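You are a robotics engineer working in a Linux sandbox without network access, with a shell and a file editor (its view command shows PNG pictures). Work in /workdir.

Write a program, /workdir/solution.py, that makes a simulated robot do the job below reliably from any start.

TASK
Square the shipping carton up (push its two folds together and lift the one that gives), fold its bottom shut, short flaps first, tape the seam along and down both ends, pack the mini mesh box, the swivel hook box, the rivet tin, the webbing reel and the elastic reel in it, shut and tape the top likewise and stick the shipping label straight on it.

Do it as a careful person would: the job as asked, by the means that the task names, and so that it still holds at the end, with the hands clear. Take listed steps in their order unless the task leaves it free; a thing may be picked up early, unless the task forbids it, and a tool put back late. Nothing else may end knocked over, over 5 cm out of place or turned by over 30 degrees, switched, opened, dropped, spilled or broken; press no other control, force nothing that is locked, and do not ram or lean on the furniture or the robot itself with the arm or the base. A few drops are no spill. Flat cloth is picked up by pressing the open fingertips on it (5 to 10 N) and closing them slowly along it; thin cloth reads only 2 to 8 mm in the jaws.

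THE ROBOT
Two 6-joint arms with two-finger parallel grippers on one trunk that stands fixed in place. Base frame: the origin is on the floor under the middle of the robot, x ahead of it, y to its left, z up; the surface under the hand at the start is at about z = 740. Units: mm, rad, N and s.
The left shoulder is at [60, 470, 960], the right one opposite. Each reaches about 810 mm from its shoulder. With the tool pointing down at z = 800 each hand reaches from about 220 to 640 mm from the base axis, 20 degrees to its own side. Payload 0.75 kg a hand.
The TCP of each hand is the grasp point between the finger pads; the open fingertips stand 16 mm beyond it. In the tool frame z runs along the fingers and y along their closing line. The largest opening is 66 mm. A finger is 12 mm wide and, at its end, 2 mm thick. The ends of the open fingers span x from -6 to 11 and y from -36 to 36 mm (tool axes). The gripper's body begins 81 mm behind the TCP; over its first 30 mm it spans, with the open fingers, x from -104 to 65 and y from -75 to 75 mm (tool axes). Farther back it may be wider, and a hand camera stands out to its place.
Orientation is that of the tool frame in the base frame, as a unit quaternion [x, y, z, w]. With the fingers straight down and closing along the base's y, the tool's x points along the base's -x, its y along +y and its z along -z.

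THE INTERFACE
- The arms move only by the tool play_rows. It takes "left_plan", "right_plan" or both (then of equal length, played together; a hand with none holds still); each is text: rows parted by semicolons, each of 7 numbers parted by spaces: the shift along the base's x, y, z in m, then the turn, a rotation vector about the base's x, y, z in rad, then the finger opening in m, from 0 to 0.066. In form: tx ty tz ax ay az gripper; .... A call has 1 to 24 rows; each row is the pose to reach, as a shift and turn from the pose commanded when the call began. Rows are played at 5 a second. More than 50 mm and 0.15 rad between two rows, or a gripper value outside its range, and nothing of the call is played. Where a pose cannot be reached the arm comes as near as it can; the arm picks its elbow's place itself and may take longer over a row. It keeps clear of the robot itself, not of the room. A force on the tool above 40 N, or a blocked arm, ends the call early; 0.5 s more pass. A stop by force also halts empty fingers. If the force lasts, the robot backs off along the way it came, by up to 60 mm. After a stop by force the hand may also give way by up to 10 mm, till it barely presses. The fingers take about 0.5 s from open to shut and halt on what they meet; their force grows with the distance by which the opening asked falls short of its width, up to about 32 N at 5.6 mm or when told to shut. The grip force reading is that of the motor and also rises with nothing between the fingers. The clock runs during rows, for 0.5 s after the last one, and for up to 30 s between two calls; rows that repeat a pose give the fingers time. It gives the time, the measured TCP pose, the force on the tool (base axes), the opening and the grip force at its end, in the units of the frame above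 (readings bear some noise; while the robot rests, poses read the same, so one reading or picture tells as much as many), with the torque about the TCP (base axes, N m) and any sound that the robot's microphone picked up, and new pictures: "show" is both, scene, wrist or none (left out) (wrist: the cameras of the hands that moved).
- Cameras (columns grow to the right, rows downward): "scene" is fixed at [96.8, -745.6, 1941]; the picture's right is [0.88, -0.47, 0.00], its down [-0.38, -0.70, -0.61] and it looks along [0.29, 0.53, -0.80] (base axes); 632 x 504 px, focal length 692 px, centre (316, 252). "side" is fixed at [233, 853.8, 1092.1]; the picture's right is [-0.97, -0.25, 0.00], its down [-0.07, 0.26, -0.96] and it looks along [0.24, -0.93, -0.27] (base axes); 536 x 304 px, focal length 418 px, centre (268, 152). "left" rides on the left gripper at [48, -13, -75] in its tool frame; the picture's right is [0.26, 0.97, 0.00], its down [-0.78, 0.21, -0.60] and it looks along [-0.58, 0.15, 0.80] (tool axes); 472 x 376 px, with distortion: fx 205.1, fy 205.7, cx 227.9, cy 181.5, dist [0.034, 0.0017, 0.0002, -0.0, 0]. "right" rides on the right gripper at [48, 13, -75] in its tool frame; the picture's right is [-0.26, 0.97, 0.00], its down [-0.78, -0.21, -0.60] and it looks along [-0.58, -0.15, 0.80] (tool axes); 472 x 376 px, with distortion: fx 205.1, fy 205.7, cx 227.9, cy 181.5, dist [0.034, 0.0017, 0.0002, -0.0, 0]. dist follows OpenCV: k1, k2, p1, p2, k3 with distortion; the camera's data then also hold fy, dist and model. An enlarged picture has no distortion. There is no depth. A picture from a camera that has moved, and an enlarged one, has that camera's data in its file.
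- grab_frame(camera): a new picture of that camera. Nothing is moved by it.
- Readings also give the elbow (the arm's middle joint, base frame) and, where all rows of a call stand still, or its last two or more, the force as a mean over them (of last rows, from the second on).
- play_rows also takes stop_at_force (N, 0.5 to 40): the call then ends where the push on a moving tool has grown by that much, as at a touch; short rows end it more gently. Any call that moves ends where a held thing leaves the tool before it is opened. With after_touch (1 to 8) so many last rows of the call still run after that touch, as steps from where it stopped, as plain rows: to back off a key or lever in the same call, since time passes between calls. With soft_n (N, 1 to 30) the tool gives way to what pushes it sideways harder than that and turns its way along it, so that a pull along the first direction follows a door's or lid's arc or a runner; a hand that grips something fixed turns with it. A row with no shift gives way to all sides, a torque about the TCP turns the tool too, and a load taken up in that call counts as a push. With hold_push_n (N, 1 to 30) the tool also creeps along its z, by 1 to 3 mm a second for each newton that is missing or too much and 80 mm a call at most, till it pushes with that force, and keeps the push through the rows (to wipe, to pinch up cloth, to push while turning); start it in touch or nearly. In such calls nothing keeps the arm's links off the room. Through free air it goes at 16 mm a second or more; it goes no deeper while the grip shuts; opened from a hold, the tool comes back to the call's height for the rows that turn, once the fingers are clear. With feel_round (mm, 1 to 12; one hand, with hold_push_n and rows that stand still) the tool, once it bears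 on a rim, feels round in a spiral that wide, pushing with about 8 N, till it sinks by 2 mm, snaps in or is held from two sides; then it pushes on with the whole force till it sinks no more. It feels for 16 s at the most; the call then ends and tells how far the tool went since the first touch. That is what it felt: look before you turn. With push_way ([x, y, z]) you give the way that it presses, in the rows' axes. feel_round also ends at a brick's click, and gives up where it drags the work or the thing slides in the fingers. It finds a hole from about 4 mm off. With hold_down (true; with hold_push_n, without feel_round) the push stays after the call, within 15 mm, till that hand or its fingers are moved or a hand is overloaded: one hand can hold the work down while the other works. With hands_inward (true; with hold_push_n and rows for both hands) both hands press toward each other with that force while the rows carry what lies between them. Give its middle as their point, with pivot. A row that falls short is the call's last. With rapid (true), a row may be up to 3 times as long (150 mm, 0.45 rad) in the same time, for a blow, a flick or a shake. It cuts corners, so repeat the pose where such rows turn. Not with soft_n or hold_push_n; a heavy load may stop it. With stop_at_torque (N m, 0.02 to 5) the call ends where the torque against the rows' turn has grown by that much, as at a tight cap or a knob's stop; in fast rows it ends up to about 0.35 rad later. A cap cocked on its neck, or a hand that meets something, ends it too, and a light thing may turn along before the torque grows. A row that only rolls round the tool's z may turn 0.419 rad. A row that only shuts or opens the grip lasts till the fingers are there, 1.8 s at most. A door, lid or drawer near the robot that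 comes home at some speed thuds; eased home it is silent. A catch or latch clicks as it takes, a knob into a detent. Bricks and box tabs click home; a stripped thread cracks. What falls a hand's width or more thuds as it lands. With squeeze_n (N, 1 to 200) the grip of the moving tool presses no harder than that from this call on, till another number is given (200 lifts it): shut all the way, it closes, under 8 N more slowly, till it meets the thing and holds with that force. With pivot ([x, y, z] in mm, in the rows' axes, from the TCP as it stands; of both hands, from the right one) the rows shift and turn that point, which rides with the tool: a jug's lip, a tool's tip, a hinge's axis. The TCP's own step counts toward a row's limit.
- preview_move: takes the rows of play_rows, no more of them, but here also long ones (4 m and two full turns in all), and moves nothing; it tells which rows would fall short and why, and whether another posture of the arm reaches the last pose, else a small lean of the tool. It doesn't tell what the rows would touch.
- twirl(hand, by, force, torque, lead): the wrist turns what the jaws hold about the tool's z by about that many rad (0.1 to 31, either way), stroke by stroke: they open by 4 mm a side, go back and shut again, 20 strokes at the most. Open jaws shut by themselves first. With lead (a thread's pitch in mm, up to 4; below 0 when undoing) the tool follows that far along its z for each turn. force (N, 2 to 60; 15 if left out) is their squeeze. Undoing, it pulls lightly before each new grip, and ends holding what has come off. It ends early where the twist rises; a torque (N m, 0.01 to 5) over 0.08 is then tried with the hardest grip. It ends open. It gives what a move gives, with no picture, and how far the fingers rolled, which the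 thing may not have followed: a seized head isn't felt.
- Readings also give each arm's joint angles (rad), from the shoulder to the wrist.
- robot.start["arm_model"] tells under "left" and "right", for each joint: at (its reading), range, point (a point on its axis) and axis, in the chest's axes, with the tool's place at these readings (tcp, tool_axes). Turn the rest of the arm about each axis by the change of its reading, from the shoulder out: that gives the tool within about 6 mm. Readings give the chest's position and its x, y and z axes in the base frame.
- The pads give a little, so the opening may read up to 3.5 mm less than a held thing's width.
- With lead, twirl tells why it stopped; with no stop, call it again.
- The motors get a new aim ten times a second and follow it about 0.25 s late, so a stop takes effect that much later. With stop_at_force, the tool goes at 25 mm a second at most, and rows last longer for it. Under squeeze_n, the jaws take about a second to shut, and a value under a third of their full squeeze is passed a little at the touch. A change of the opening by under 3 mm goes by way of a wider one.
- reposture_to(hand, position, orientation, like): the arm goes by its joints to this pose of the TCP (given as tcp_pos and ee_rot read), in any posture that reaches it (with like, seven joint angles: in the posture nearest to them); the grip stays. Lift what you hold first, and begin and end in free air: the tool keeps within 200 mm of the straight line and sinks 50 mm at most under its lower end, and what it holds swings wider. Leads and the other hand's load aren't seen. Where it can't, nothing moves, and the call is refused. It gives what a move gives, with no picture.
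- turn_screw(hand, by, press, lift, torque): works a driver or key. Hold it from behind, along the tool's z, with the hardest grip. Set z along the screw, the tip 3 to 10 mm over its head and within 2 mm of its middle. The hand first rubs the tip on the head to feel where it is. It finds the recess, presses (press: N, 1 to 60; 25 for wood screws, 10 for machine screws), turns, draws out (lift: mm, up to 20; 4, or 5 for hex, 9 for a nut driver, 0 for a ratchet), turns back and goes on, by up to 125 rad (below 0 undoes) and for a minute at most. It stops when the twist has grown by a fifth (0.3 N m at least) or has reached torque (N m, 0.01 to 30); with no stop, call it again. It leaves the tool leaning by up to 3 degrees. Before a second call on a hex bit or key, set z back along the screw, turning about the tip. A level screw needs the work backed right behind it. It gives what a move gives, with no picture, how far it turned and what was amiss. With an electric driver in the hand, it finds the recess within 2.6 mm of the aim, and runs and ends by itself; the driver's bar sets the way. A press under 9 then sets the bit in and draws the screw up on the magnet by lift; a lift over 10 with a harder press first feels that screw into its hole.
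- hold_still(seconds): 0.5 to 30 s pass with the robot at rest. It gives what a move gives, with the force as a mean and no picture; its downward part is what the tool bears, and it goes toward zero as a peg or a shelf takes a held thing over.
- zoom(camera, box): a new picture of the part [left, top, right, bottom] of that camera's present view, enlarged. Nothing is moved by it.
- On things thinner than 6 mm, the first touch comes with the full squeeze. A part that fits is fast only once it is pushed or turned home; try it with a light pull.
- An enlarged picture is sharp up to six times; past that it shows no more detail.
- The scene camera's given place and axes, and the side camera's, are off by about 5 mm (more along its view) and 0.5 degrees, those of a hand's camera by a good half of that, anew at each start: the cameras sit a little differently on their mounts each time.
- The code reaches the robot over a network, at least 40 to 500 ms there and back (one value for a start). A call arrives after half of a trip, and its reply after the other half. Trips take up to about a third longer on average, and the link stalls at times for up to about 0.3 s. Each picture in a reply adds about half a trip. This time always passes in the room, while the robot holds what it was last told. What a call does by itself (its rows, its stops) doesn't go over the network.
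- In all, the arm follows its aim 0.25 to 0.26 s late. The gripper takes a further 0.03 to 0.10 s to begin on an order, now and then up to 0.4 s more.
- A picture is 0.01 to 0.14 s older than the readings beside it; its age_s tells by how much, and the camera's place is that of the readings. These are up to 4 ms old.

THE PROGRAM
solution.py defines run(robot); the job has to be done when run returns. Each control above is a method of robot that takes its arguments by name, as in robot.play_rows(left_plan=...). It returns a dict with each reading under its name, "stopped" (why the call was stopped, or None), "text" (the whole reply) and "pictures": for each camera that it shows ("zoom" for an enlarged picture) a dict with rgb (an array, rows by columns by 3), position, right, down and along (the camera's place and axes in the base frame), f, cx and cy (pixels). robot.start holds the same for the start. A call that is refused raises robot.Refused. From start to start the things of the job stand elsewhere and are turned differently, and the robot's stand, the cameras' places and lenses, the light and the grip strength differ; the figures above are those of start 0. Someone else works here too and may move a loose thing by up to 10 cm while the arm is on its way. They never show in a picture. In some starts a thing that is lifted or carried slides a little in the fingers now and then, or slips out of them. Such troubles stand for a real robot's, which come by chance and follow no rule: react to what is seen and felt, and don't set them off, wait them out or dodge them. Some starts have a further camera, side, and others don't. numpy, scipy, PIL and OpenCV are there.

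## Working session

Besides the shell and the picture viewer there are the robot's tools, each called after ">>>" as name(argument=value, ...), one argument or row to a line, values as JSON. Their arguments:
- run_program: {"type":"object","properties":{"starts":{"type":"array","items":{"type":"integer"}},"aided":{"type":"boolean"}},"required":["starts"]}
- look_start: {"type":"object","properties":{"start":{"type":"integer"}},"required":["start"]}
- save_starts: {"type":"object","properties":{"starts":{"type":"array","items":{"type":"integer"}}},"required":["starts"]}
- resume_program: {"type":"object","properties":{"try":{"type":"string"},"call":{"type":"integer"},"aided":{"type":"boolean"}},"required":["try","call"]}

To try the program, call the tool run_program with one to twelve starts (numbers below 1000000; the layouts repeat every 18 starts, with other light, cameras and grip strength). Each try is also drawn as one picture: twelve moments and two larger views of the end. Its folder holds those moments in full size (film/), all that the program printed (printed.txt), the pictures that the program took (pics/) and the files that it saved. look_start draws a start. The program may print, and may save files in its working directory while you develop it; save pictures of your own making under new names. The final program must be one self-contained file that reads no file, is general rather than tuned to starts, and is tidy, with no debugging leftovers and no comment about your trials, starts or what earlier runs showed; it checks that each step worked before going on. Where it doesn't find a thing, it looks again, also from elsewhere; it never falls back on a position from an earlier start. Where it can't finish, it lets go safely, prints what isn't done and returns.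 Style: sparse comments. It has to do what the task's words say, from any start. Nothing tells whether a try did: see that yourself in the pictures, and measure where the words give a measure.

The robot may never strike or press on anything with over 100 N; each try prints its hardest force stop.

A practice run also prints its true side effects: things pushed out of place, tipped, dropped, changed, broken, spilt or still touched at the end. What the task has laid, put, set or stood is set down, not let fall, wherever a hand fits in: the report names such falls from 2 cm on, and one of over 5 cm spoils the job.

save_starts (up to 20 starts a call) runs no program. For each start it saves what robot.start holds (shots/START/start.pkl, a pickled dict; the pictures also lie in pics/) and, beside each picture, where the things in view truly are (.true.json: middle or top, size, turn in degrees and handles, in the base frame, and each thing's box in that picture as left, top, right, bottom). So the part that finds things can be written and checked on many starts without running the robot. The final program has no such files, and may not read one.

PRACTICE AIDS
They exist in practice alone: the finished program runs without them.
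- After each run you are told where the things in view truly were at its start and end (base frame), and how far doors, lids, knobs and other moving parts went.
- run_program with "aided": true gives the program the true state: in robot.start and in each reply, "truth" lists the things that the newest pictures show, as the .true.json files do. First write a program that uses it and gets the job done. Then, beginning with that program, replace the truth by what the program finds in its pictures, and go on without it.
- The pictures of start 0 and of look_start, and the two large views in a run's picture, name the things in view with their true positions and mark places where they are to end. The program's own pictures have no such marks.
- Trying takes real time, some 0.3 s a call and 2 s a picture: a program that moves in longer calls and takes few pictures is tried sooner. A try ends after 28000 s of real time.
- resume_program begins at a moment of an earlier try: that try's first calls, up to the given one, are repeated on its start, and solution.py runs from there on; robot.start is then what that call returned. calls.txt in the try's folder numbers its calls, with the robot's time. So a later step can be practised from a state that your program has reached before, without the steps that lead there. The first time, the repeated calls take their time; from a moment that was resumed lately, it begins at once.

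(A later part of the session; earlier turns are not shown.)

```bash
cd /workdir && cat src/e_find.py src/g_tape.py src/z_run.py
```

```text
# ---------------------------------------------------------------- finding things

LOOSE = [30, 30, 0, 0, 0, 10]
LOOKS = [(0, 70, 400, 0), (-55, 55, 350, 30), (55, 55, 350, -30), (0, 50, 450, 0)]


class Finder(Eyes):
    """Chooses where to look from, and keeps the things found as obstacles."""

    def look(self, h, target, *how):
        T = self.viewpoint(h, target, *how)
        self.swing(h, T)
        self.go(h, T, 66, hold=1)
        return self.view(h)

    def park(self, h):
        self.swing(h, pose([350, 340 * SIDE[h], 1010], frame(-Z, Y)))

    def middle(self, name):
        return self.shape(name).edges.mean((0, 1))

    def mind(self, name):
        T = self.place(name)
        P = apply(inv(T), self.shape(name).edges.reshape(-1, 3))
        low, high = np.r_[P.min(0)[:2], TABLE - T[2, 3]], P.max(0)
        self.obstacles[name] = T @ pose((low + high) / 2), (high - low) / 2 + (23 if name == 'label' else 3)

    def find(self, name, views, span=130, turn=45, spread=LOOSE, least=.5, bias=lambda places: 0, sweeps=()):
        """Takes the thing's place anew from these views, within span (mm) and turn (degrees) of the last."""
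        T, extra = self.place(name), self.belief[name][6:]
        spread = [*spread, *[8] * len(extra)]
        self.expect(name, T, spread, extra)
        v = self.search(name, views, span, turn, bias) if span else self.belief[name]
        for index, values in SWEEPS.get(name, sweeps):
            v = self.scan(name, views, v, index, values)
        self.expect(name, self.place(name, v), spread, v[6:])
        if self.attempt([name], views, least):
            if span:
                self.mind(name)
            return True
        self.expect(name, T, spread, extra)
        return False

    def seek(self, name, h, looks=LOOKS, **options):
        """Finds the thing, looking from one place after another."""
        for how in looks:
            if self.find(name, [self.look(h, self.middle(name), *how)], **options):
                return
        raise Failed('the %s is not to be seen' % name)

    def discover(self, name, h, guess, span, turn, closeups):
        """Finds a thing for the first time, and trusts it once other views agree."""
        for how in [(-10 * SIDE[h], 70, 440, 0), *LOOKS[1:]]:
            self.expect(name, guess, LOOSE)
            if self.find(name, [self.look(h, guess[:3, 3], *how)], span, turn):
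                agreed = [self.locate(name, [self.look(hand, self.middle(name), *near)], 40, 8) for hand, near in closeups]
                if 2 * sum(map(bool, agreed)) >= len(agreed):
                    return self.mind(name)
        raise Failed('the %s is not to be seen' % name)

    def approach(self, name, paths, **options):
        """Brings the open hands to the first poses of paths(the thing's pose), and makes sure that it is still there."""
        for _ in range(4):
            before, ways = self.place(name), paths(self.place(name))
            for h, way in ways.items():
                self.swing(h, way[0], way[1:])
            self.move(**{h: way[0] for h, way in ways.items()}, **{'g' + h[0]: 66 for h in ways}, hold=1)
            if not self.find(name, [self.view(h) for h in ways], **options):
                self.seek(name, next(iter(ways)), **options)
            elif np.all(np.array(apart(before, self.place(name))) < [15, .15]):
                return paths(self.place(name))
        raise Failed('the %s does not stay in its place' % name)

    def feel(self, poses, depth=7):
        """Lowers the hands onto what lies at these poses; gives how much higher it is."""
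        self.move(**{h: up(T, 12) for h, T in poses.items()}, step=15)
        self.settle(**{h: up(T, 12) for h, T in poses.items()})
        self.move(**{h: up(T, -depth) for h, T in poses.items()}, step=6, press=poses)
        return {h: self.lag(h)[2] - depth for h in poses}

    # ------------------------------------------------------------ taping

    def seal(self):
        for _ in range(3):
            K = self.shut_long()
            self.fetch_gun(K)
            self.stroke()
            self.move(left=[up(self.tcp('left'), 20), shift(beside(K, 75), 70 * K[:3, 1])], fl=0)
            self.lay_gun(K)
            near, top, far = self.see_tape()
            if near.all() and far.all() and top.mean() > .9:
                return
        if min(near.mean(), top.mean(), far.mean()) < .3:
            raise Failed('the tape does not hold')
        print('The tape has gaps.')

    def tones(self, view, P):
        """The picture's brightness, red and yellow at these points of the carton's frame; NaN where they are hidden."""
        uv = view.project(self.eye(view), apply(self.place('carton'), P))
        return np.where(view.look_up(view.masked(1)[None], uv)[:, None], sample(view.tones, uv), np.nan)

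    def contrast(self, view, P):
        """How much the seam's lane differs at these points from the card on both sides."""
        lane, *sides = (np.median([self.tones(view, P + v * Y) for v in across], axis=0)
                        for across in ((-13, -8, 8, 13), (-44, -39, -34), (34, 39, 44)))
        return np.nan_to_num(np.fmin(*(norm((lane - side) * [.2, 1, 1], axis=1) for side in sides)))

    def see_tape(self):
        """Where the tape shows down the near end, along the top and down the far end."""
        K = self.see_carton()[0]
        views = [self.view(h) for h in SIDE]
        views += [self.look(h, apply(K, [u, 0, -15]), *how) for h, u, how in (('left', -122, (-40, 45, 250)), ('right', 122, (110, 25, 230)))]
        top = np.max([self.contrast(view, np.array([[u, 0, 6] for u in range(-110, 111, 20)])) for view in views], axis=0)
        near, far = (self.contrast(view, np.array([[u, 0, z] for z in (-10, -29, -48)])) for view, u in zip(views[2:], (-123, 123)))
        return near > .1, top > .08, far > .1

    def fetch_gun(self, K):
        """Takes the lying gun by its handle, lets it swivel in a light grip, and stands it up on its roller."""
        def path(G, side):
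            return ([shift(up(G @ handle(0), 120), 90 * G[:3, 0])] + [tipped(G, a, 0) @ handle(.9 * a) for a in range(0, 41, 10)]
                    + [T @ handle(36) for T in airway(G, K, side)])

        def paths(G):
            options = [(G @ HANDLE @ pose(R=Rz(rad(a))) @ inv(HANDLE), side) for a in (0, -3, 3, -6, 6, -9, 9) for side in (1, -1)]
            self.gun_rest = max(options, key=lambda option: min(comfort('right', path(*option)), .04))
            return dict(right=path(*self.gun_rest))

        for _ in range(3):
            way = self.approach('gun', paths)['right']
            self.move(right=up(way[1], 45), gr=60)
            self.settle(right=up(way[1], 45))
            self.move(right=way[1], step=15)
            self.settle(right=way[1])
            self.move(gr=0, hold=6, squeeze_n=7, press=SIDE)
            if 14 < self.width('right') < 30:
                break
            self.move(gr=60, hold=3, squeeze_n=200)
            self.move(right=up(way[1], 100))
        else:
            raise Failed('the tape gun cannot be gripped')
        del self.obstacles['gun']
        self.carry('right', 2.5, (0, 0, 10))
        self.move(right=way[2:6], step=15, turn=.08)
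        self.move(gr=0, hold=3, squeeze_n=200)
        self.move(right=way[6:8], step=15, turn=.08)
        self.hold_gun(handle(37, -203))
        self.move(right=way[8:], step=20, turn=.1)

    def hold_gun(self, H):
        self.gun = H
        self.carry('right', 3.7, apply(inv(H), [-115, 48, 0]), inv(H)[:3, 3])

    def see_gun(self):
        """Takes the gun's seat in the hand anew, as the left camera shows it beside the seam."""
        view = self.view('left')
        self.expect('held gun', self.tcp('right') @ inv(self.gun) @ HANDLE, [0] * 6)
        if not self.find('held gun', [view], 0, spread=[8, 2, 4, 3, 5, 2], least=.6):
            return False
        self.attempt(['carton', 'held gun'], [view], .4)
        self.hold_gun(HANDLE @ inv(self.place('held gun')) @ self.tcp('right'))
        return True

    def roll(self, *stops, push=0, step=8, **options):
        """Takes the roller through these stops (along the seam, height, slant), bearing down with push (N)."""
        K = self.place('carton')
        self.go('right', [gun_at(K, *stop) @ self.gun for stop in stops], force=-push * Z, step=step, turn=.06, **options)

    def draw(self, u, slant):
        """Rolls on along the top, at the height where the roller bears."""
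        self.roll((u, (self.tcp('right') @ inv(self.gun) - self.place('carton'))[2, 3], slant), push=8, step=6)

    def rub(self, end, *stops, pry):
        """Takes the roller along an end wall through these stops (height, slant), with the hand turned on by pry (degrees)."""
        K, grip = self.place('carton'), pose(self.gun[:3, 3])
        H = grip @ pose(R=Rz(-end * rad(pry))) @ inv(grip) @ self.gun
        self.go('right', [gun_at(K, 136 * end, *stop) @ H for stop in stops], force=-5 * end * K[:3, 0], step=4, turn=.03, hold=2)

    def bear(self, end, stop):
        """Presses the roller on an end wall till the gun pries the jaws; gives the hand's turn that it takes."""
        loose = self.width('right')
        for pry in range(4, 15, 2):
            self.rub(end, stop, pry=pry)
            if self.width('right') > loose + 1.3:
                break
        return pry

    def tape_spans(self):
        """Whether tape stands between the far edge of the carton and the raised roller."""
        return np.mean(self.tones(self.view('left'), lattice([124, -10, 12], [125, 10, 20], 5))[:, 1] > .35) > .4

    def stroke(self):
        """Rolls the tape up the far end, along the seam and down the near end, and cuts it there."""
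        for stop in ((210, 5, 0), (190, 15, 0), (240, 20, 5)):
            self.roll(stop, step=20, hold=1)
            if self.see_gun():
                break
        for _ in range(4):
            self.roll((170, -40, -8), step=20)
            self.roll((150, -52, -8), (143, -52, -8))
            self.rub(1, (-2, -8), pry=self.bear(1, (-52, -8)))
            self.roll((141, 25, -8))
            self.roll((139, 46, -8), hold=1)
            if self.tape_spans():
                break
            self.roll((175, 35, -8), step=20)
        else:
            raise Failed('the tape does not take on the end wall')
        self.roll((106, 34, 0), (106, 24, 0), hold=1)
        self.see_gun()
        self.roll((106, 24, 0))
        self.roll((106, 16, 0), push=8, hold=1)
        self.draw(80, 0)
        self.draw(50, 0)
        self.see_gun()
        K = self.place('carton')
        self.move(left=up(self.tcp('left'), 25), fl=0, step=15)
        self.move(left=[shift(up(self.tcp('left'), 10), 55 * K[:3, 1]), beside(K, 35)])
        self.move(left=beside(K, 8), step=10)
        self.move(fl=-10 * Z, hold=6, hold_push_n=8, push_way=[0, 0, -1], hold_down=True)
        for stop in ((0, 5), (-55, 15), (-90, 25), (-120, 35)):
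            self.draw(*stop)
        self.roll((-147, 12, 42))
        self.roll((-144, -6, 48))
        self.rub(-1, (-52, 48), pry=self.bear(-1, (-6, 48)))
        self.rub(-1, (-50, 38), (-46, 26), (-36, 26), pry=3)
        self.roll((-160, -36, 26), (-175, -10, 18), (-165, 45, 8), step=15)

    def lay_gun(self, K):
        (G, side), H = self.gun_rest, self.gun
        angle = deg(np.arctan2(H[0, 2], -H[2, 2]))
        way = [gun_at(K, u, z, 8) for u, z in ((-140, 55), (60, 55), (230, 40))]
        way += [up(T, 15) for T in airway(G, K, side)[-2::-1]] + [tipped(G, angle, 0, 12)]
        self.move(right=[T @ H for T in way], step=30)
        self.settle(right=way[-1] @ H)
        self.carry('right', 2.5, (0, 0, 10))
        self.move(right=tipped(G, angle, 0, -2) @ H, step=6, press=SIDE)
        self.move(gr=0, hold=3, squeeze_n=7, press=SIDE)
        self.move(right=[tipped(G, a, 0) @ pose(H[:3, 3], handle(a)[:3, :3]) for a in np.linspace(angle, 0, 5)], step=12, turn=.08,
                  press=SIDE)
        self.carry('right')
        self.move(gr=60, hold=3, squeeze_n=200)
        self.move(right=up(self.goal['right'], 90))
        self.expect('gun', G, LOOSE)
        self.mind('gun')
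        self.seek('gun', 'right')


def run(robot):
    job = Job(robot)
    steps = job.steps()
    for i, (what, step) in enumerate(steps):
        try:
            step()
        except (Failed, robot.Refused) as trouble:
            print('Stopped: %s. Not done: %s.' % (trouble, ', '.join(name for name, _ in steps[i:])))
            return
```

```bash
cd /workdir && cat src/h_pack.py; cat dj.py devsol.py
```

```text
    # ------------------------------------------------------------ packing

    def pack(self):
        T = self.place('kit')
        del self.obstacles['kit']
        self.expect('tray', T, LOOSE)
        self.mind('tray')
        for name, p in KIT.items():
            self.expect(name, T @ pose([*p, 4]), LOOSE)
            self.mind(name)
        self.park('right')
        for name in PACKING:
            self.pick(name)
            self.put(name)
        self.see_carton(near=-40, far=-40, left=0, right=0)

    def pick(self, name):
        width, height, depth, tilt = PACKING[name][:4]
        others = [box for n, box in self.obstacles.items() if n in KIT and n != name]
        fingers = np.vstack([(FINGER + 33 * Y) * [1, s, 1] for s in (1, -1)])

        def paths(T):
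            p = apply(T, [0, 0, height - depth])
            home = np.arctan2(*(shoulder('left') - p)[1::-1])
            turns = heading(T) + np.linspace(0, 2 * np.pi, 2 if 'box' in name else 16, endpoint=False)
            G = max([within_reach(p, turn, tilt) for turn in turns if np.cos(turn - home) > -.01],
                    key=lambda G: min([8] + [clearance(apply(G, fingers), box) for box in others]) + G[:2, 0] @ unit(shoulder('left') - p)[:2])
            return dict(left=[within_reach(p + 110 * Z, heading(G), tilt), G, within_reach(p + 190 * Z, heading(G), tilt)])

        def bias(places, expected=self.place(name)[:2, 3]):
            taken = sum(norm(places - T[:2, 3], axis=1) < 35 for T, half in others)
            return .1 * (norm(places - expected, axis=1) < 15) - taken

        for _ in range(4):
            _, G, high = self.approach(name, paths, turn=90 * ('box' in name), bias=bias,
                                       spread=[30, 30, 1.5, 0, 0, 10 * ('box' in name)])['left']
            self.move(left=back(G, 45))
            self.settle(left=back(G, 45))
            self.move(left=G, step=15)
            self.settle(left=G)
            self.move(gl=0, hold=4, squeeze_n=20, press=SIDE)
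            if abs(self.width('left') - width + 1) < 4:
                del self.obstacles[name]
                self.carry('left', shape=apply(inv(G), self.shape(name).edges[:, 0] - height * Z))
                self.move(left=[back(G, 50), high])
                return
            self.move(gl=66, hold=3)
            self.move(left=back(G, 70))
        raise Failed('the %s cannot be gripped' % name)

    def put(self, name):
        K, (width, height, depth, tilt, u, v, floor) = self.place('carton'), PACKING[name]

        def at(u, v, z):
            return within_reach(apply(K, [u, v, z - K[2, 3]]), heading(K) + np.pi / 2, tilt)

        low = floor + height - depth
        self.swing('left', at(-5, v, 970), [at(u, v, low)])
        self.move(left=[at(-5, v, 935), at(u / 2, v, 860), at(u, v, low + 14)], step=18)
        self.settle(left=at(u, v, low + 14))
        self.move(fl=-2 * Z, hold=7, hold_push_n=2, push_way=[0, 0, -1])
        self.move(gl=min(66, width + 12), fl=0, hold=3, squeeze_n=200)
        self.carry('left')
        self.move(left=back(self.goal['left'], depth + 14), step=12)
        if u:
            self.move(left=at(-.6 * u, v, floor + height + 14), gl=0, hold=2)
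            self.move(left=[at(-.6 * u, v, floor + 10), at(.77 * u, v, floor + 10)], step=10)
            self.move(gl=66, hold=3)
            self.move(left=at(.4 * u, v, floor + 50), step=15)
        self.move(left=[at(0, v, 860), at(-5, v, 960)])
        self.move(gl=66, hold=1)
        self.view('left')

    def return_tray(self):
        if apart(self.place('tray'), self.home['kit'])[0] < 15:
            return
        rim = oblong(220, 270, 6).mean(1)
        goal = next(T for T in (shift(self.home['kit'], y * Y) for y in range(0, 200, 5))
                    if clearance(apply(T, rim), self.obstacles['carton']) > 4)
        for _ in range(3):
            self.slide('tray', goal)
            if np.all(np.array(apart(self.place('tray'), goal)) < [15, .2]):
                return
        raise Failed('the tray is not back in its place')

    # ------------------------------------------------------------ labelling

    def label(self):
        K = self.place('carton')
        S = K @ pose([-10, -42, 4], Rz(np.pi))

        def laying(angle, skew, z=0):
            return pinch(S @ pose([106 * (1 - np.cos(rad(angle))), 0, 106 * np.sin(rad(angle)) + z]), 8, skew)

        def pressing(x, z):
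            return S @ touch([x, 0, z], Z, lean(30, 180), -Y)

        skew = self.take_label(lambda skew: [laying(49, skew, 40), laying(49, skew), laying(4, skew)])
        self.swing('right', laying(49, skew, 40), [laying(49, skew), laying(4, skew)])
        self.look('left', apply(S, [0, 0, 70]), -50, 50, 260, 0)
        self.settle(right=laying(49, skew, 15))
        self.move(right=[laying(angle, skew) for angle in (49, 35, 20, 10, 4)], step=8)
        self.swing('left', pressing(20, 70), [pressing(20, 0)])
        self.move(left=pressing(20, 10), gl=44)
        self.move(fl=-6 * Z, hold=8, hold_push_n=5, push_way=[0, 0, -1], hold_down=True)
        self.move(right=laying(4, skew, 4), gr=10, hold=3)
        free = shift(laying(4, skew, 6), -30 * S[:3, 0])
        self.move(right=free, step=6)
        self.carry('right')
        self.move(right=[shift(free, 45 * Z - 60 * K[:3, 1]), shift(free, [-95, -200, 95])])
        for x in (-45, -15, 48):
            self.move(left=up(self.tcp('left'), 18), fl=0)
            self.move(left=[pressing(x, 22), pressing(x, 7)])
            self.move(fl=-6 * Z, hold=6, hold_push_n=5, push_way=[0, 0, -1])
        self.move(left=up(self.tcp('left'), 90), fl=0)
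        self.obstacles['feeder'] = self.obstacles['label']
        self.expect('label', S, LOOSE)
        self.seek('label', 'right', span=40)

    def take_label(self, later):
        """Pinches the label's free end; gives the angle at which the hand holds it."""
        def path(L, skew):
            T = up(pinch(L, 16, skew), -3)
            return [up(back(T, 60), 80), back(T, 40), T] + [shift(T, x * L[:3, 0] + z * Z) for x, z in ((-5, 20), (10, 55), (20, 130))]

        def worth(skew):
            way = path(self.place('label'), skew)
            room = min(clearance(apply(T, PALM), self.obstacles['gun']) for T in way)
            return min(comfort('right', way), comfort('right', later(skew)), .2) + min(room - 6, 0) / 50 - abs(skew) / 1000

        self.seek('label', 'right', [(10, 50, 260, 0), *LOOKS])
        skew = max(range(-45, 46, 5), key=worth)
        way = path(self.place('label'), skew)
        self.swing('right', way[0], way[1:])
        self.move(right=way[1], gr=30)
        self.settle(right=way[1])
        self.move(right=way[2], step=10)
        self.settle(right=way[2])
        self.move(gr=0, hold=5, press=SIDE)
        self.move(right=way[3:], step=8)
        self.carry('right', shape=apply(inv(pinch(np.eye(4), 16, skew)) @ pose(-41 * X, Ry(rad(49))),
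                                        lattice([0, -38, 0], [100, 38, 0])))
        return skew
"""dev harness round Job: logs against truth, saves views, marks each step"""
import sys,time,copy
from dev import *
def trace(*a): print(*a,file=open('trace.txt','a'))
def caller():
    f=[x for x in traceback.extract_stack() if x.filename.endswith('lib.py') and x.name not in('go','move','clasp','settle','feel','swing','look','play','view','run','roll','rub')]
    return '%s:%d'%(f[-1].name,f[-1].lineno) if f else '?'
def true_of(s,name):
    T=s.T
    try:
        if name in('kit','tray'):
            if 'picking tray' in T: t=T['picking tray'];return flat(*t['centre'][:2],rad(t['yaw'])),[]
            t=T['mini mesh box'];return flat(*t['centre'][:2],rad(t['yaw']))@pose([0,-90,0]),[]
        if name=='gun': g=T['blue tape gun'];return pose([*g['centre'][:2],769],Rz(rad(g['yaw'])))@pose([141.5,-50.5,0]),[]
        if name=='held gun': return gun_truth(T['blue tape gun'],(s.tcp('right')@inv(handle(38)))[:3,:3])@HANDLE,[]
        if name=='label': t=T[name];return pose(t['centre'],Rz(rad(t['yaw']+90))),[]
        if name in KIT: t=T[name];return flat(*t['centre'][:2],rad(t['yaw']),744),[]
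        c=T['carton'];C=flat(*c['centre'][:2],rad(c['yaw']))
        if name=='flat carton': return C,[]
        a=s.wall
        if name=='tube': return C,[rad(a)]
        if name=='carton':
            yaw=wrap(rad(c['yaw']+35),np.pi)-rad(35);upright=c['centre'][2]<830;sh=rad(90-a)*(-1 if upright else 1)
            K=flat(*c['centre'][:2],yaw,841 if upright else 924)@pose([85*np.sin(sh),2+85*np.cos(sh),0])
            fl=[T.get(n+(' top flap' if upright else ' bottom flap'),{}).get('now',np.nan) for n in (('right','front','left','back') if upright else ('left','front','right','back'))]
            return K,[sh,*rad(fl),np.pi/2*upright]
    except KeyError: pass
    return None,[]
class DevJob(Mixin,Job):
    CHEAT=();SNAP=();GUNTRUTH=False
    def __init__(s,robot):
        s.wall=0;s.at=0;s.kept=[];s.cpu=time.process_time();s.t0=time.time();s.robot=robot;s.last=robot.start;robot.start['clock']>1 or super().__init__(robot);s.devinit();s.t0=time.time();s.cpu=time.process_time();s.kept=[]
    def up(s,r):
        super().up(r)
        for n,t in s.now.items():
            if n in('left wall','right wall'): s.wall=t['now']
            if n=='back wall': s.wall=180-t['now']
    def view(s,camera,picture=None):
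        if picture is None:
            r=s.robot.grab_frame(camera=camera);s.up(r);picture=r['pictures'][camera]
        v=super().view(camera,picture);v.picture=picture;v.last={k:x for k,x in s.last.items() if k not in('pictures','truth')}
        if caller().startswith(('label:','put:')): s.keep('stub',[v],tcp={h:s.tcp(h) for h in SIDE})
        return v
    def keep(s,name,views,**k):
        s.kept.append(dict(name=name,views=[(v.camera,v.picture,v.last) for v in views],belief=copy.deepcopy(s.belief),base=dict(s.base),mount=s.mount,true=true_of(s,name),T=dict(s.T),at=caller(),**k))
    def report(s,name,ok,views,what='find'):
        T,e=true_of(s,name);P=s.place(name);v=s.belief[name][6:];o='%s %s %s %s '%(caller(),what,name,'+'.join(v.camera for v in views))+('%.2f'%s.share if ok else 'FAIL %.2f'%s.share);bad=not ok
        if T is not None:
            d=P[:3,3]-T[:3,3];a=deg(wrap(heading(P)-heading(T),np.pi if 'box' in name or name=='tray' else 2*np.pi))*(not name.endswith(('tin','reel')))
            o+=' at%s err%s %.1f'%(T[:2,3].round(),d.round(1),a);bad|=norm(d)>(7 if s.at else 18) or abs(a)>4
            if name=='held gun':
                K=true_of(s,'carton')[0];G=T@inv(HANDLE);Gb=P@inv(HANDLE);H=HANDLE@inv(P)@s.tcp('right');o=o[:o.index(' at[')]+' roller%s err%s rot%s H%s a%.0f'%(apply(inv(K),G[:3,3]).round(),((Gb-G)[:3,3]@K[:3,:3]).round(),deg(rotvec(inv(G)@Gb)).round(),H[:3,3].round(),deg(np.arctan2(H[0,2],-H[2,2])));bad=not ok or norm((Gb-G)[:3,3])>7
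            if len(v): o+=' v%s true%s'%(deg(v).round(),deg(np.array(e)).round());bad|=np.nanmax(np.abs(deg(v-e)))>12
            if bad and name in s.CHEAT:
                s.expect(name,T,[0]*(6+len(v)),np.where(np.isnan(e),v,e));name=='held gun' or s.mind(name);o+=' CHEAT';ok=True
        log(('!! ' if bad else '   ')+o);return ok
    def fit(s,*a,**k):
        r=super().fit(*a,**k);s.share=np.median(list(r.values()));return r
    def find(s,name,views,*a,**k):
        s.keep(name,views,args=a,kw={n:x for n,x in k.items() if n!='bias'});return s.report(name,super().find(name,views,*a,**k),views)
    def locate(s,name,views,*a,**k):
        s.keep(name,views,args=a,kw=k,locate=1);r=super().locate(name,views,*a,**k);s.report(name,r,views,'locate');return r
    def rub(s,end,*a,pry):
        super().rub(end,*a,pry=pry);s.rolled(a+((136*end,*a[-1],pry),),{})
    def roll(s,*a,**k):
        super().roll(*a,**k);s.rolled(a,k)
    def rolled(s,a,k):
        if not s.GUNTRUTH: return
        vs=[s.view(c) for c in ('scene','left','right')];s.keep('roll',vs,H=s.gun,stop=a[-1],push=k.get('push'))
        T=true_of(s,'held gun')[0];H=HANDLE@inv(T)@s.tcp('right');K=true_of(s,'carton')[0];G=inv(K)@T@inv(HANDLE)
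        log('   roll',a[-1],'true',G[:3,3].round(),'slant %.0f'%deg(np.arctan2(G[0,0],-G[2,0])),'H',H[:3,3].round(),'a%.0f g%.1f'%(deg(np.arctan2(H[0,2],-H[2,2])),s.width('right')))
    def wallpic(s,camera,end,text=''):
        K=true_of(s,'carton')[0];v=s.view(camera);zz,yy=np.mgrid[40:-90:-.8,50:-50:-.8];P=apply(K,np.stack([end*np.where(zz>5,122-zz+5,122),yy,np.minimum(zz,5)],-1))
        u=v.project(s.eye(v),P).reshape(-1,2);c=u.mean(0);w=45
        z=View(camera,s.robot.zoom(camera=camera,box=[int(c[0]-w),int(c[1]-w*.8),int(c[0]+w),int(c[1]+w*.8)])['pictures']['zoom'])
        im=sample(z.rgb,z.project(s.eye(z),P)).copy()
        for t in range(0,-81,-20): im[int((40-t)/.8),:10]=255
        cv2.putText(im,text,(2,158),0,.4,(255,255,0));cv2.imwrite('wall_%06.1f_%s.png'%(s.last['clock'],camera),im[...,::-1])
    def see_tape(s):
        s.cs=[];r=super().see_tape();s.keep('tape',[c[0] for c in s.cs[:4]]);f=lambda a:''.join('%d'%min(9,x*30) for x in a)
        log('   tape near',f(s.cs[4][1]),'far',f(s.cs[5][1]),'top',*[f(c[1]) for c in s.cs[:4]],[bool(x.all()) for x in r]);return r
    def contrast(s,view,P):
        r=super().contrast(view,P);s.cs.append((view,r));return r
    def tape_spans(s):
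        r=super().tape_spans();v=s.view('left');s.keep('span',[v]);log('   span',r,np.nanmedian(s.tones(v,lattice([124,-10,12],[125,10,20],5))[:,1]).round(2));return r
    def move(s,*a,**k):
        ok=super().move(*a,**k);c=caller();o='%.1f %s '%(s.last['clock'],c)
        if any(x.name in('swing','look') for x in traceback.extract_stack()): return ok
        want={h:(k[h][-1] if isinstance(k.get(h),list) else k.get(h)) for h in SIDE}
        for h in SIDE:
            if want[h] is not None or k.get('g'+h[0]) is not None or k.get('f'+h[0]) is not None:
                T=s.tcp(h);W=s.goal[h] if want[h] is None else want[h];o+='%s p%s e%s r%.0f F%s g%.0f | '%(h[0],apply(T,TIP).round(),(T-W)[:3,3].round(),deg(apart(T,W)[1]),np.round(s.last[h+'_wrist_force']),s.width(h))
        if c.split(':')[0] in s.SNAP:
            s.up(s.robot.grab_frame(camera='scene'));o+=s.state()
        trace(o.replace('.]',']').replace('. ',' '));return ok
    def play(s,rows,grips,**k):
        c0=dict(s.cmd);ok=super().play(rows,grips,**k)
        with open('plays.pkl','ab') as f: pickle.dump(dict(at=caller(),ok=ok,k=k,hands=list(grips),c0=c0,cmd=dict(s.cmd),last={a:b for a,b in s.last.items() if a not in('pictures','truth')}),f)
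        return ok
    def state(s):
        o=''
        for n,t in sorted(s.now.items()):
            if 'flap' in n:
                if abs(t['now'])>1.5 and abs(t['now']-90)>.6: o+=''.join(w[0] for w in n.split()).upper()+'=%.0f '%t['now']
            elif n=='carton': o+='C%s y%.0f t%.0f W=%.0f '%(np.array(t['centre']).astype(int),t['yaw'],t['tilt'],s.wall)
            elif 'tape' in n and 'gun' not in n: o+='<%s> '%n
        return o
    def mark(s,tag):
        pickle.dump(s.kept,open('views_%s.pkl'%tag,'wb'));s.kept=[]
        s.wait(.5);s.qq={h:s.q(h) for h in SIDE}
        pickle.dump({k:v for k,v in s.__dict__.items() if k not in('robot','last')},open(f'mark_{tag}.pkl','wb'))
        log('MARK',tag,'t',s.last['clock'],'real %.0f cpu %.0f'%(time.time()-s.t0,time.process_time()-s.cpu),s.state())
def runner(upto=99,cls=DevJob,**options):
    def run(robot):
        for k,v in options.items(): setattr(cls,k,v)
        s=cls(robot);steps=s.steps()
        try:
            while s.at<min(upto,len(steps)):
                steps[s.at][1]();s.at+=1;s.mark(s.at)
        except Exception:
            log(' / '.join(l.strip().replace('File "/workdir/','') for l in traceback.format_exc().split('\n')[3:] if 'File' in l or l[:1]!=' ')[-700:]);pickle.dump(s.kept,open('views_x.pkl','wb'))
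    return run
import sys; sys.path.insert(0,'/workdir')
from dj import *
run=runner(CHEAT=('tube','carton','held gun'),GUNTRUTH=True,SNAP=('stand','crack_short','fold_short','carry_carton','crack_long','gather_long','shut_long','turn_over','bend','spread_long','lay_gun','put','pick','label','take_label'))
```

```bash
cd /workdir && sed -n 1,260p src/f_carton.py
```

```text
# ---------------------------------------------------------------- the job

BOTTOM_UP, UPRIGHT = flat(362, -20, rad(-30), 924), flat(362, 0, rad(-33), 841)
# width, height, depth of the grip, tilt of the hand, and the place in the carton: along, across, floor
PACKING = {'swivel hook box': (48, 26, 18, 8, -26, -10, 748), 'rivet tin': (52, 24, 17, 8, 26, -10, 748),
           'mini mesh box': (52, 36, 22, 4, 0, 0, 744), 'webbing reel': (56, 30, 20, 8, 0, -31, 780),
           'elastic reel': (52, 42, 20, 0, 0, 31, 780)}
FLAPS = ('left', 'near', 'right', 'far')


def together(rows):
    """Turns a list of moves into one move along all of them."""
    return {key: [row[key] for row in rows] for key in rows[0]}


def corner(h, tilt, u, z):
    """The hand leaning outward, with the inner corner of its fingertips at u, z."""
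    R = frame(lean(tilt, 90 - 90 * SIDE[h]), SIDE[h] * Y)
    return tips([u, 0, z] + 5 * R[:, 0], R)


def poke(K, h, x, z, y):
    """The shut hand at its short flap, x inward of the crease, leaning clear of the long flaps."""
    return K @ tips([-SIDE[h] * (122 - x), y, z], Rx(rad(20)) @ frame(lean(8, 90 - 90 * SIDE[h]), -X))


def on_wall(h, M, gap, shear, tilt, azimuth, turn):
    """The hand on its long wall at M; the left one turns the carton about the right one's fingertips."""
    closing = np.cross(Y, lean(48, azimuth)) if h == 'left' else Rz(rad(azimuth)) @ Y
    R = Ry(-rad(turn) * (h == 'left')) @ frame(lean(tilt, azimuth), closing)
    return M @ touch(SIDE[h] * (Rz(-shear) @ Y * 87 + (2 + gap) * Y), SIDE[h] * Y, R[:, 2], R[:, 1])


def on_flap(K, h, angle, r, u, opening=0):
    """The hand outside its long flap, r from the crease; open fingers straddle the flap."""
    normal = Rx(SIDE[h] * rad(angle)) @ Y * SIDE[h]
    p = [u, SIDE[h] * (87 - r * np.sin(rad(angle))) - opening / 2, 4 + r * np.cos(rad(angle))] + 2 * normal
    return K @ (touch(p, normal, lean(33, 0), Y) if h == 'left' else touch(p, normal, lean(42, 127), X))


def beside(K, z):
    """The left hand on the far flap, out of the tape gun's lane."""
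    return K @ touch([10, 58, z], Z, lean(38, -80), Rz(rad(-80)) @ Y)


def handle(angle, x=-194):
    """The hand on the gun's handle, leaning toward the roller."""
    return pose([x, 33.5, 2], frame(lean(angle, 0), -Y))


def tipped(G, pitch, roll, lift=0):
    """The gun that lay at G, tipped up over the end of its roller."""
    R = G[:3, :3] @ Ry(rad(pitch)) @ Rx(rad(roll))
    return pose(apply(G, -29 * Z) + Z * (12 * norm(R[:2, 2]) + lift) + 29 * R[:, 2], R)


def gun_at(K, u, z, slant):
    """The gun on the seam's lane with its roller at u, z."""
    return K @ pose([u, 0, z], Ry(np.pi / 2 - rad(slant)) @ Rx(np.pi / 2))


def airway(G, K, side):
    """The gun's way from its roller's end to the far end of the carton, turning one way round or the other."""
    end = gun_at(K, 230, BOTTOM_UP[2, 3] - K[2, 3], 10)
    way = [tipped(G, 52, 10 * side), tipped(G, 62, 30 * side, 5), shift(tipped(G, 68, 60 * side, 70), -50 * X)]
    if side < 0:
        way += [pose(blend(shift(way[2], [-40, 0, 40]), end, t)[:3, 3], Rz(turn) @ end[:3, :3]) for t, turn in ((.3, -1.8), (.7, -.9))]
    return way + [end]


def within_reach(p, azimuth, tilt):
    """The left hand over p, tilted toward its camera's azimuth, and rolled as far as the arm's reach needs."""
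    R = Rz(azimuth) @ frame(lean(tilt, 180), -Y)
    way = np.sign((shoulder('left') - p) @ R[:, 1])
    options = [tips(p, R @ Rx(way * rad(roll))) for roll in range(0, 40, 2)]
    return min(options, key=lambda T: max(stretch('left', T), 560))


def pinch(L, depth, skew):
    """The hand on the free end of the label at L."""
    return L @ tips([depth - 57, 0, 0], frame(lean(50, 0), -lean(140, 0)) @ Ry(rad(skew)))


class Job(Finder):
    def steps(self):
        return [('finding the things', self.survey), ('making room', self.make_room), ('squaring the carton', self.square),
                ('standing it on end', self.stand), ('folding the short bottom flaps', self.fold_short),
                ('folding the long bottom flaps', self.crack_long), ('taping the bottom', self.seal),
                ('turning the carton over', self.turn_over), ('spreading the long top flaps', self.spread_long),
                ('packing', self.pack), ('folding the short top flaps', self.fold_short),
                ('folding the long top flaps', self.gather_long), ('taping the top', self.seal),
                ('labelling', self.label), ('putting the tray back', self.return_tray)]

    def survey(self):
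        for h in SIDE:
            self.sight_fingers(h, self.robot.start['pictures'][h])
        self.obstacles['unseen'] = pose([500, 0, 0]), [400, 900, 835]
        self.swing('right', self.viewpoint('right', np.array([480, -350, 770]), 10, 70, 440))
        self.discover('kit', 'left', flat(530, 350, 0), 230, 180,
                      [('left', how) for how in ((-75, 50, 300, 40), (60, 50, 300, 0), (-10, 80, 280, -60))])
        self.discover('gun', 'right', flat(550, -420, 0, 769), 200, 60,
                      [('right', how) for how in ((75, 55, 300, -40), (-55, 55, 300, 0), (10, 85, 280, 60))])
        self.discover('label', 'right', flat(660, -370, 0, 815), 160, 60, [('right', (10, 50, 260, 0))])
        self.discover('flat carton', 'left', flat(410, 40, rad(-95)), 170, 40,
                      [('left', (-80, 55, 380, 0)), ('right', (80, 55, 380, 0)), ('right', (50, 65, 400, -50))])
        for camera in self.fixed:
            self.locate('flat carton', [self.view(camera)], 20, 3)
        del self.obstacles['unseen']
        self.home = {name: self.place(name) for name in ('kit', 'gun')}

    def make_room(self):
        """Draws the tray within reach and out of the way, and the flat carton between the hands."""
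        fold = max(apply(self.place('gun'), [-107, 58, 0])[1] + 122, -215)
        corners, items = lattice([-110, -135, 0], [110, 135, 0], 300), np.array([[*p, 0] for p in KIT.values()])

        def fits(T, spare):
            return (apply(T, corners)[:, 1].min() > fold + 440 + spare
                    and norm((apply(T, items) - shoulder('left'))[:, :2], axis=1).max() < 570 - 2 * spare)

        for _ in range(4):
            if fits(self.place('kit'), 0):
                break
            goals = [shift(self.place('kit'), d) for d in sorted(lattice([-300, 0, 0], [0, 250, 0], 10), key=norm)]
            self.slide('kit', next(T for T in goals if fits(T, 20)))
        self.drag_carton(flat(385, fold + 290, -np.pi / 2))

    def rim_grip(self, T, goal):
        """The grip on the tray's rim from which it follows best."""
        way = unit(goal[:3, 3] - T[:3, 3]) @ T[:3, :3]
        grips = [(normal * reach + np.cross(Z, normal) * t, normal) for axis, reach, half in ((X, 108, 105), (Y, 133, 80))
                 for normal in (axis, -axis) for t in np.linspace(-half, half, 9)]
        others = [box for name, box in self.obstacles.items() if 'carton' in name]
        for p, normal in sorted(grips, key=lambda g: abs(np.cross(g[0], way)[2]) + 70 * (g[0] @ way < 0)):
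            if any(clearance(apply(M, [p + Z * 3]), box) < 18 for M in (T, goal) for box in others):
                continue
            options = [tips(p + Z * 3, frame(-Z - .36 * normal, s * normal)) for s in (1, -1)]
            G = max(options, key=lambda G: comfort('left', [up(T @ G, 70), T @ G, goal @ G]))
            path = [up(T @ G, 70), T @ G, goal @ G]
            if comfort('left', path) > .12 and max(stretch('left', M) for M in path) < 570 and all(
                    clearance(apply(M, PALM), box) > 10 for M in path for name, box in self.obstacles.items()):
                return G
        raise Failed('the tray cannot be gripped')

    def slide(self, name, goal):
        def paths(T):
            G = self.rim_grip(T, goal)
            return dict(left=[up(T @ G, 70), T @ G, goal @ G])

        above, start, end = self.approach(name, paths)['left']
        self.go('left', above, 18)
        z = self.feel(dict(left=start))['left'] + 2
        self.go('left', up(start, z), step=6, press=SIDE)
        self.go('left', grip=0, hold=5, squeeze_n=14, press=SIDE)
        self.go('left', up(end, z), step=10, turn=.03, press=SIDE)
        self.go('left', self.tcp('left'), press=SIDE)
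        self.go('left', grip=16, hold=2, squeeze_n=200, press=SIDE)
        self.go('left', back(self.tcp('left'), 70))
        self.expect(name, goal, LOOSE)
        self.seek(name, 'left', span=200, turn=45)

    def drag_carton(self, goal):
        def paths(C):
            stops = [up(C, 110)] + [blend(C, goal, t) for t in (0, .33, .67, 1)] + [up(goal, 110)]
            return {h: easiest(h, [[M @ touch([u, 0, 12], Z, lean(tilt, 90 - 60 * SIDE[h]), SIDE[h] * Y) for M in stops]
                                   for tilt in (10, 20, 0, 30)]) for h, u in (('left', -60), ('right', 230))}

        for _ in range(3):
            if np.all(np.array(apart(self.place('flat carton'), goal)) < [12, .06]):
                return
            ways, down = self.approach('flat carton', paths), dict(fl=-4 * Z, fr=-4 * Z, hold_push_n=4, push_way=[0, 0, -1])
            self.move(**{h: up(way[1], 5) for h, way in ways.items()}, gl=0, gr=0, step=25)
            self.move(hold=6, **down)
            self.move(**{h: [up(T, (self.tcp(h) - way[1])[2, 3]) for T in way[2:5]] for h, way in ways.items()}, step=10, **down)
            self.move(**{h: up(self.tcp(h), 110) for h in SIDE}, fl=0, fr=0)
            self.move(gl=66, gr=66, hold=1)
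            self.expect('flat carton', goal, LOOSE)
            if not self.find('flat carton', [self.view(h) for h in SIDE]):
                self.seek('flat carton', 'right')

    def square(self):
        for height in (6.3, 4.5, 8, 6.3, 3, 9.5):
            if self.open_up(height):
                break
        else:
            raise Failed('the carton does not open')
        self.seek('tube', 'right', [(20, 40, 400, 0), *LOOKS], span=50, turn=15)

    def open_up(self, height):
        """Pushes the folds together, the right fingertips this far off the table, and lifts the right fold over the left."""
        def resting(h, tilt, u, z=0):
            return corner(h, tilt, u, 10 * np.sin(rad(tilt)) + z)

        ways = self.approach('flat carton', lambda C: {h: [up(C @ resting(h, tilt, u), 90), C @ resting(h, tilt, u)]
                                                       for h, tilt, u in (('left', 20, -130), ('right', 18, 300))})
        C = self.place('flat carton')
        end, u = flat(380, -55, -np.pi / 2), C[:3, 0]
        self.move(**{h: up(way[1], 50) for h, way in ways.items()}, gl=0, gr=0)
        table = self.feel({h: way[1] for h, way in ways.items()})

        def stop(C, tilt, z=0):
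            return up(C @ resting('left', tilt, -130, z), table['left'])

        def pusher(u, z=0):
            return up(C @ resting('right', 18, u, height + z), table['right'])

        def ridge(C, angle, tilt):
            return up(C @ corner('right', tilt, 110 + 170 * np.cos(rad(angle)), 4 + 168 * np.sin(rad(angle))), table['right'])

        def pinched(C, angle, tilt, z=0):
            across = C[:3, :3] @ unit([240 + 170 * np.cos(rad(angle)), 0, 168 * np.sin(rad(angle))])
            return dict(left=stop(C, tilt, z), right=ridge(C, angle, 18 + .2 * angle),
                        fl=8.5 * across if z else 8.5 * C[:3, 0] - 4 * Z, fr=-8.5 * across)

        self.move(left=stop(C, 20), right=pusher(300), fl=-4 * Z, step=6)
        self.settle(right=pusher(300), tol=.8)
        self.move(right=pusher(274), step=6, press=SIDE)
        self.move(right=pusher(280), fl=16 * u - 6 * Z, fr=-16 * u)
        self.move(right=pusher(276, 35), fl=11 * u - 6 * Z, fr=-11 * u, step=6)
        self.move(**together([pinched(C, 30, 24), pinched(C, 45, 28)]), step=12)
        span = apply(self.tcp('right'), TIP) - apply(self.tcp('left'), TIP)
        if not 345 < norm(span) < 403:
            self.move(right=[pusher(285, 40), pusher(290)], fl=4 * u - 4 * Z, fr=-4 * u, step=12)
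            self.move(left=stop(C, 20, 3), right=pusher(305), fl=0, fr=0, step=10, press=SIDE)
            self.move(**{h: way[0] for h, way in ways.items()})
            return False
        self.move(**together([pinched(blend(C, end, t), 45, 28, 3) for t in (0, .33, .67, 1)] + [pinched(end, 45, 30)]), step=15)
        self.move(**together([pinched(end, 60, 38), pinched(end, 75, 45), pinched(end, 88, 48)]), step=12)

        def bearing(slant, force):
            return end[:3, :3] @ lean(slant, 180) * force

        self.move(left=stop(end, 48, 3), right=ridge(end, 92, 30), fl=0, fr=bearing(25, 13), press=SIDE)
        self.move(left=[shift(stop(end, 48, 20), 40 * Y), shift(stop(end, 20, 150), 170 * Y)])
        self.move(right=[ridge(end, angle, 20) for angle in (105, 125, 146)], fr=[bearing(20, 10), bearing(10, 7), bearing(0, 6)],
                  step=12)
        self.wait(10)
        self.move(right=[ridge(end, angle, 20) for angle in (130, 115, 100)] + [end @ corner('right', 20, 130, 210)],
                  fr=[bearing(10, 4), bearing(15, 3), bearing(15, 1), 0 * Z], step=15)
        self.move(right=end @ corner('right', 20, 190, 250))
        del self.obstacles['flat carton']
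        self.expect('tube', shift(end, 10 * Y), LOOSE + [8], [np.pi / 2])
        self.mind('tube')
        return True

    def wait(self, seconds):
        self.last = self.robot.hold_still(seconds=seconds)

    def stand(self):
        """Takes the carton by its end walls, turns its bottom up and sets it on the bench."""
        C, angle = self.place('tube'), self.belief['tube'][6]
        first = C @ pose([104 / np.tan(angle), 0, 108])
        upright, last = C @ pose([0, 21, 150]), BOTTOM_UP @ pose([0, 21, -46])

        def holding(M, turn, gap=0):
            out = (122 + min(gap, 16)) * X
            poses = dict(left=M @ pose(R=Rx(rad(90 - turn))) @ touch(-out, -X, lean(75 - turn / 6, 0), Y),
                         right=M @ touch(out, X, lean(60, 180 - 35 * (heading(M) - heading(C))), Y))
            return {h: back(T, max(gap - 16, 0)) for h, T in poses.items()}
```

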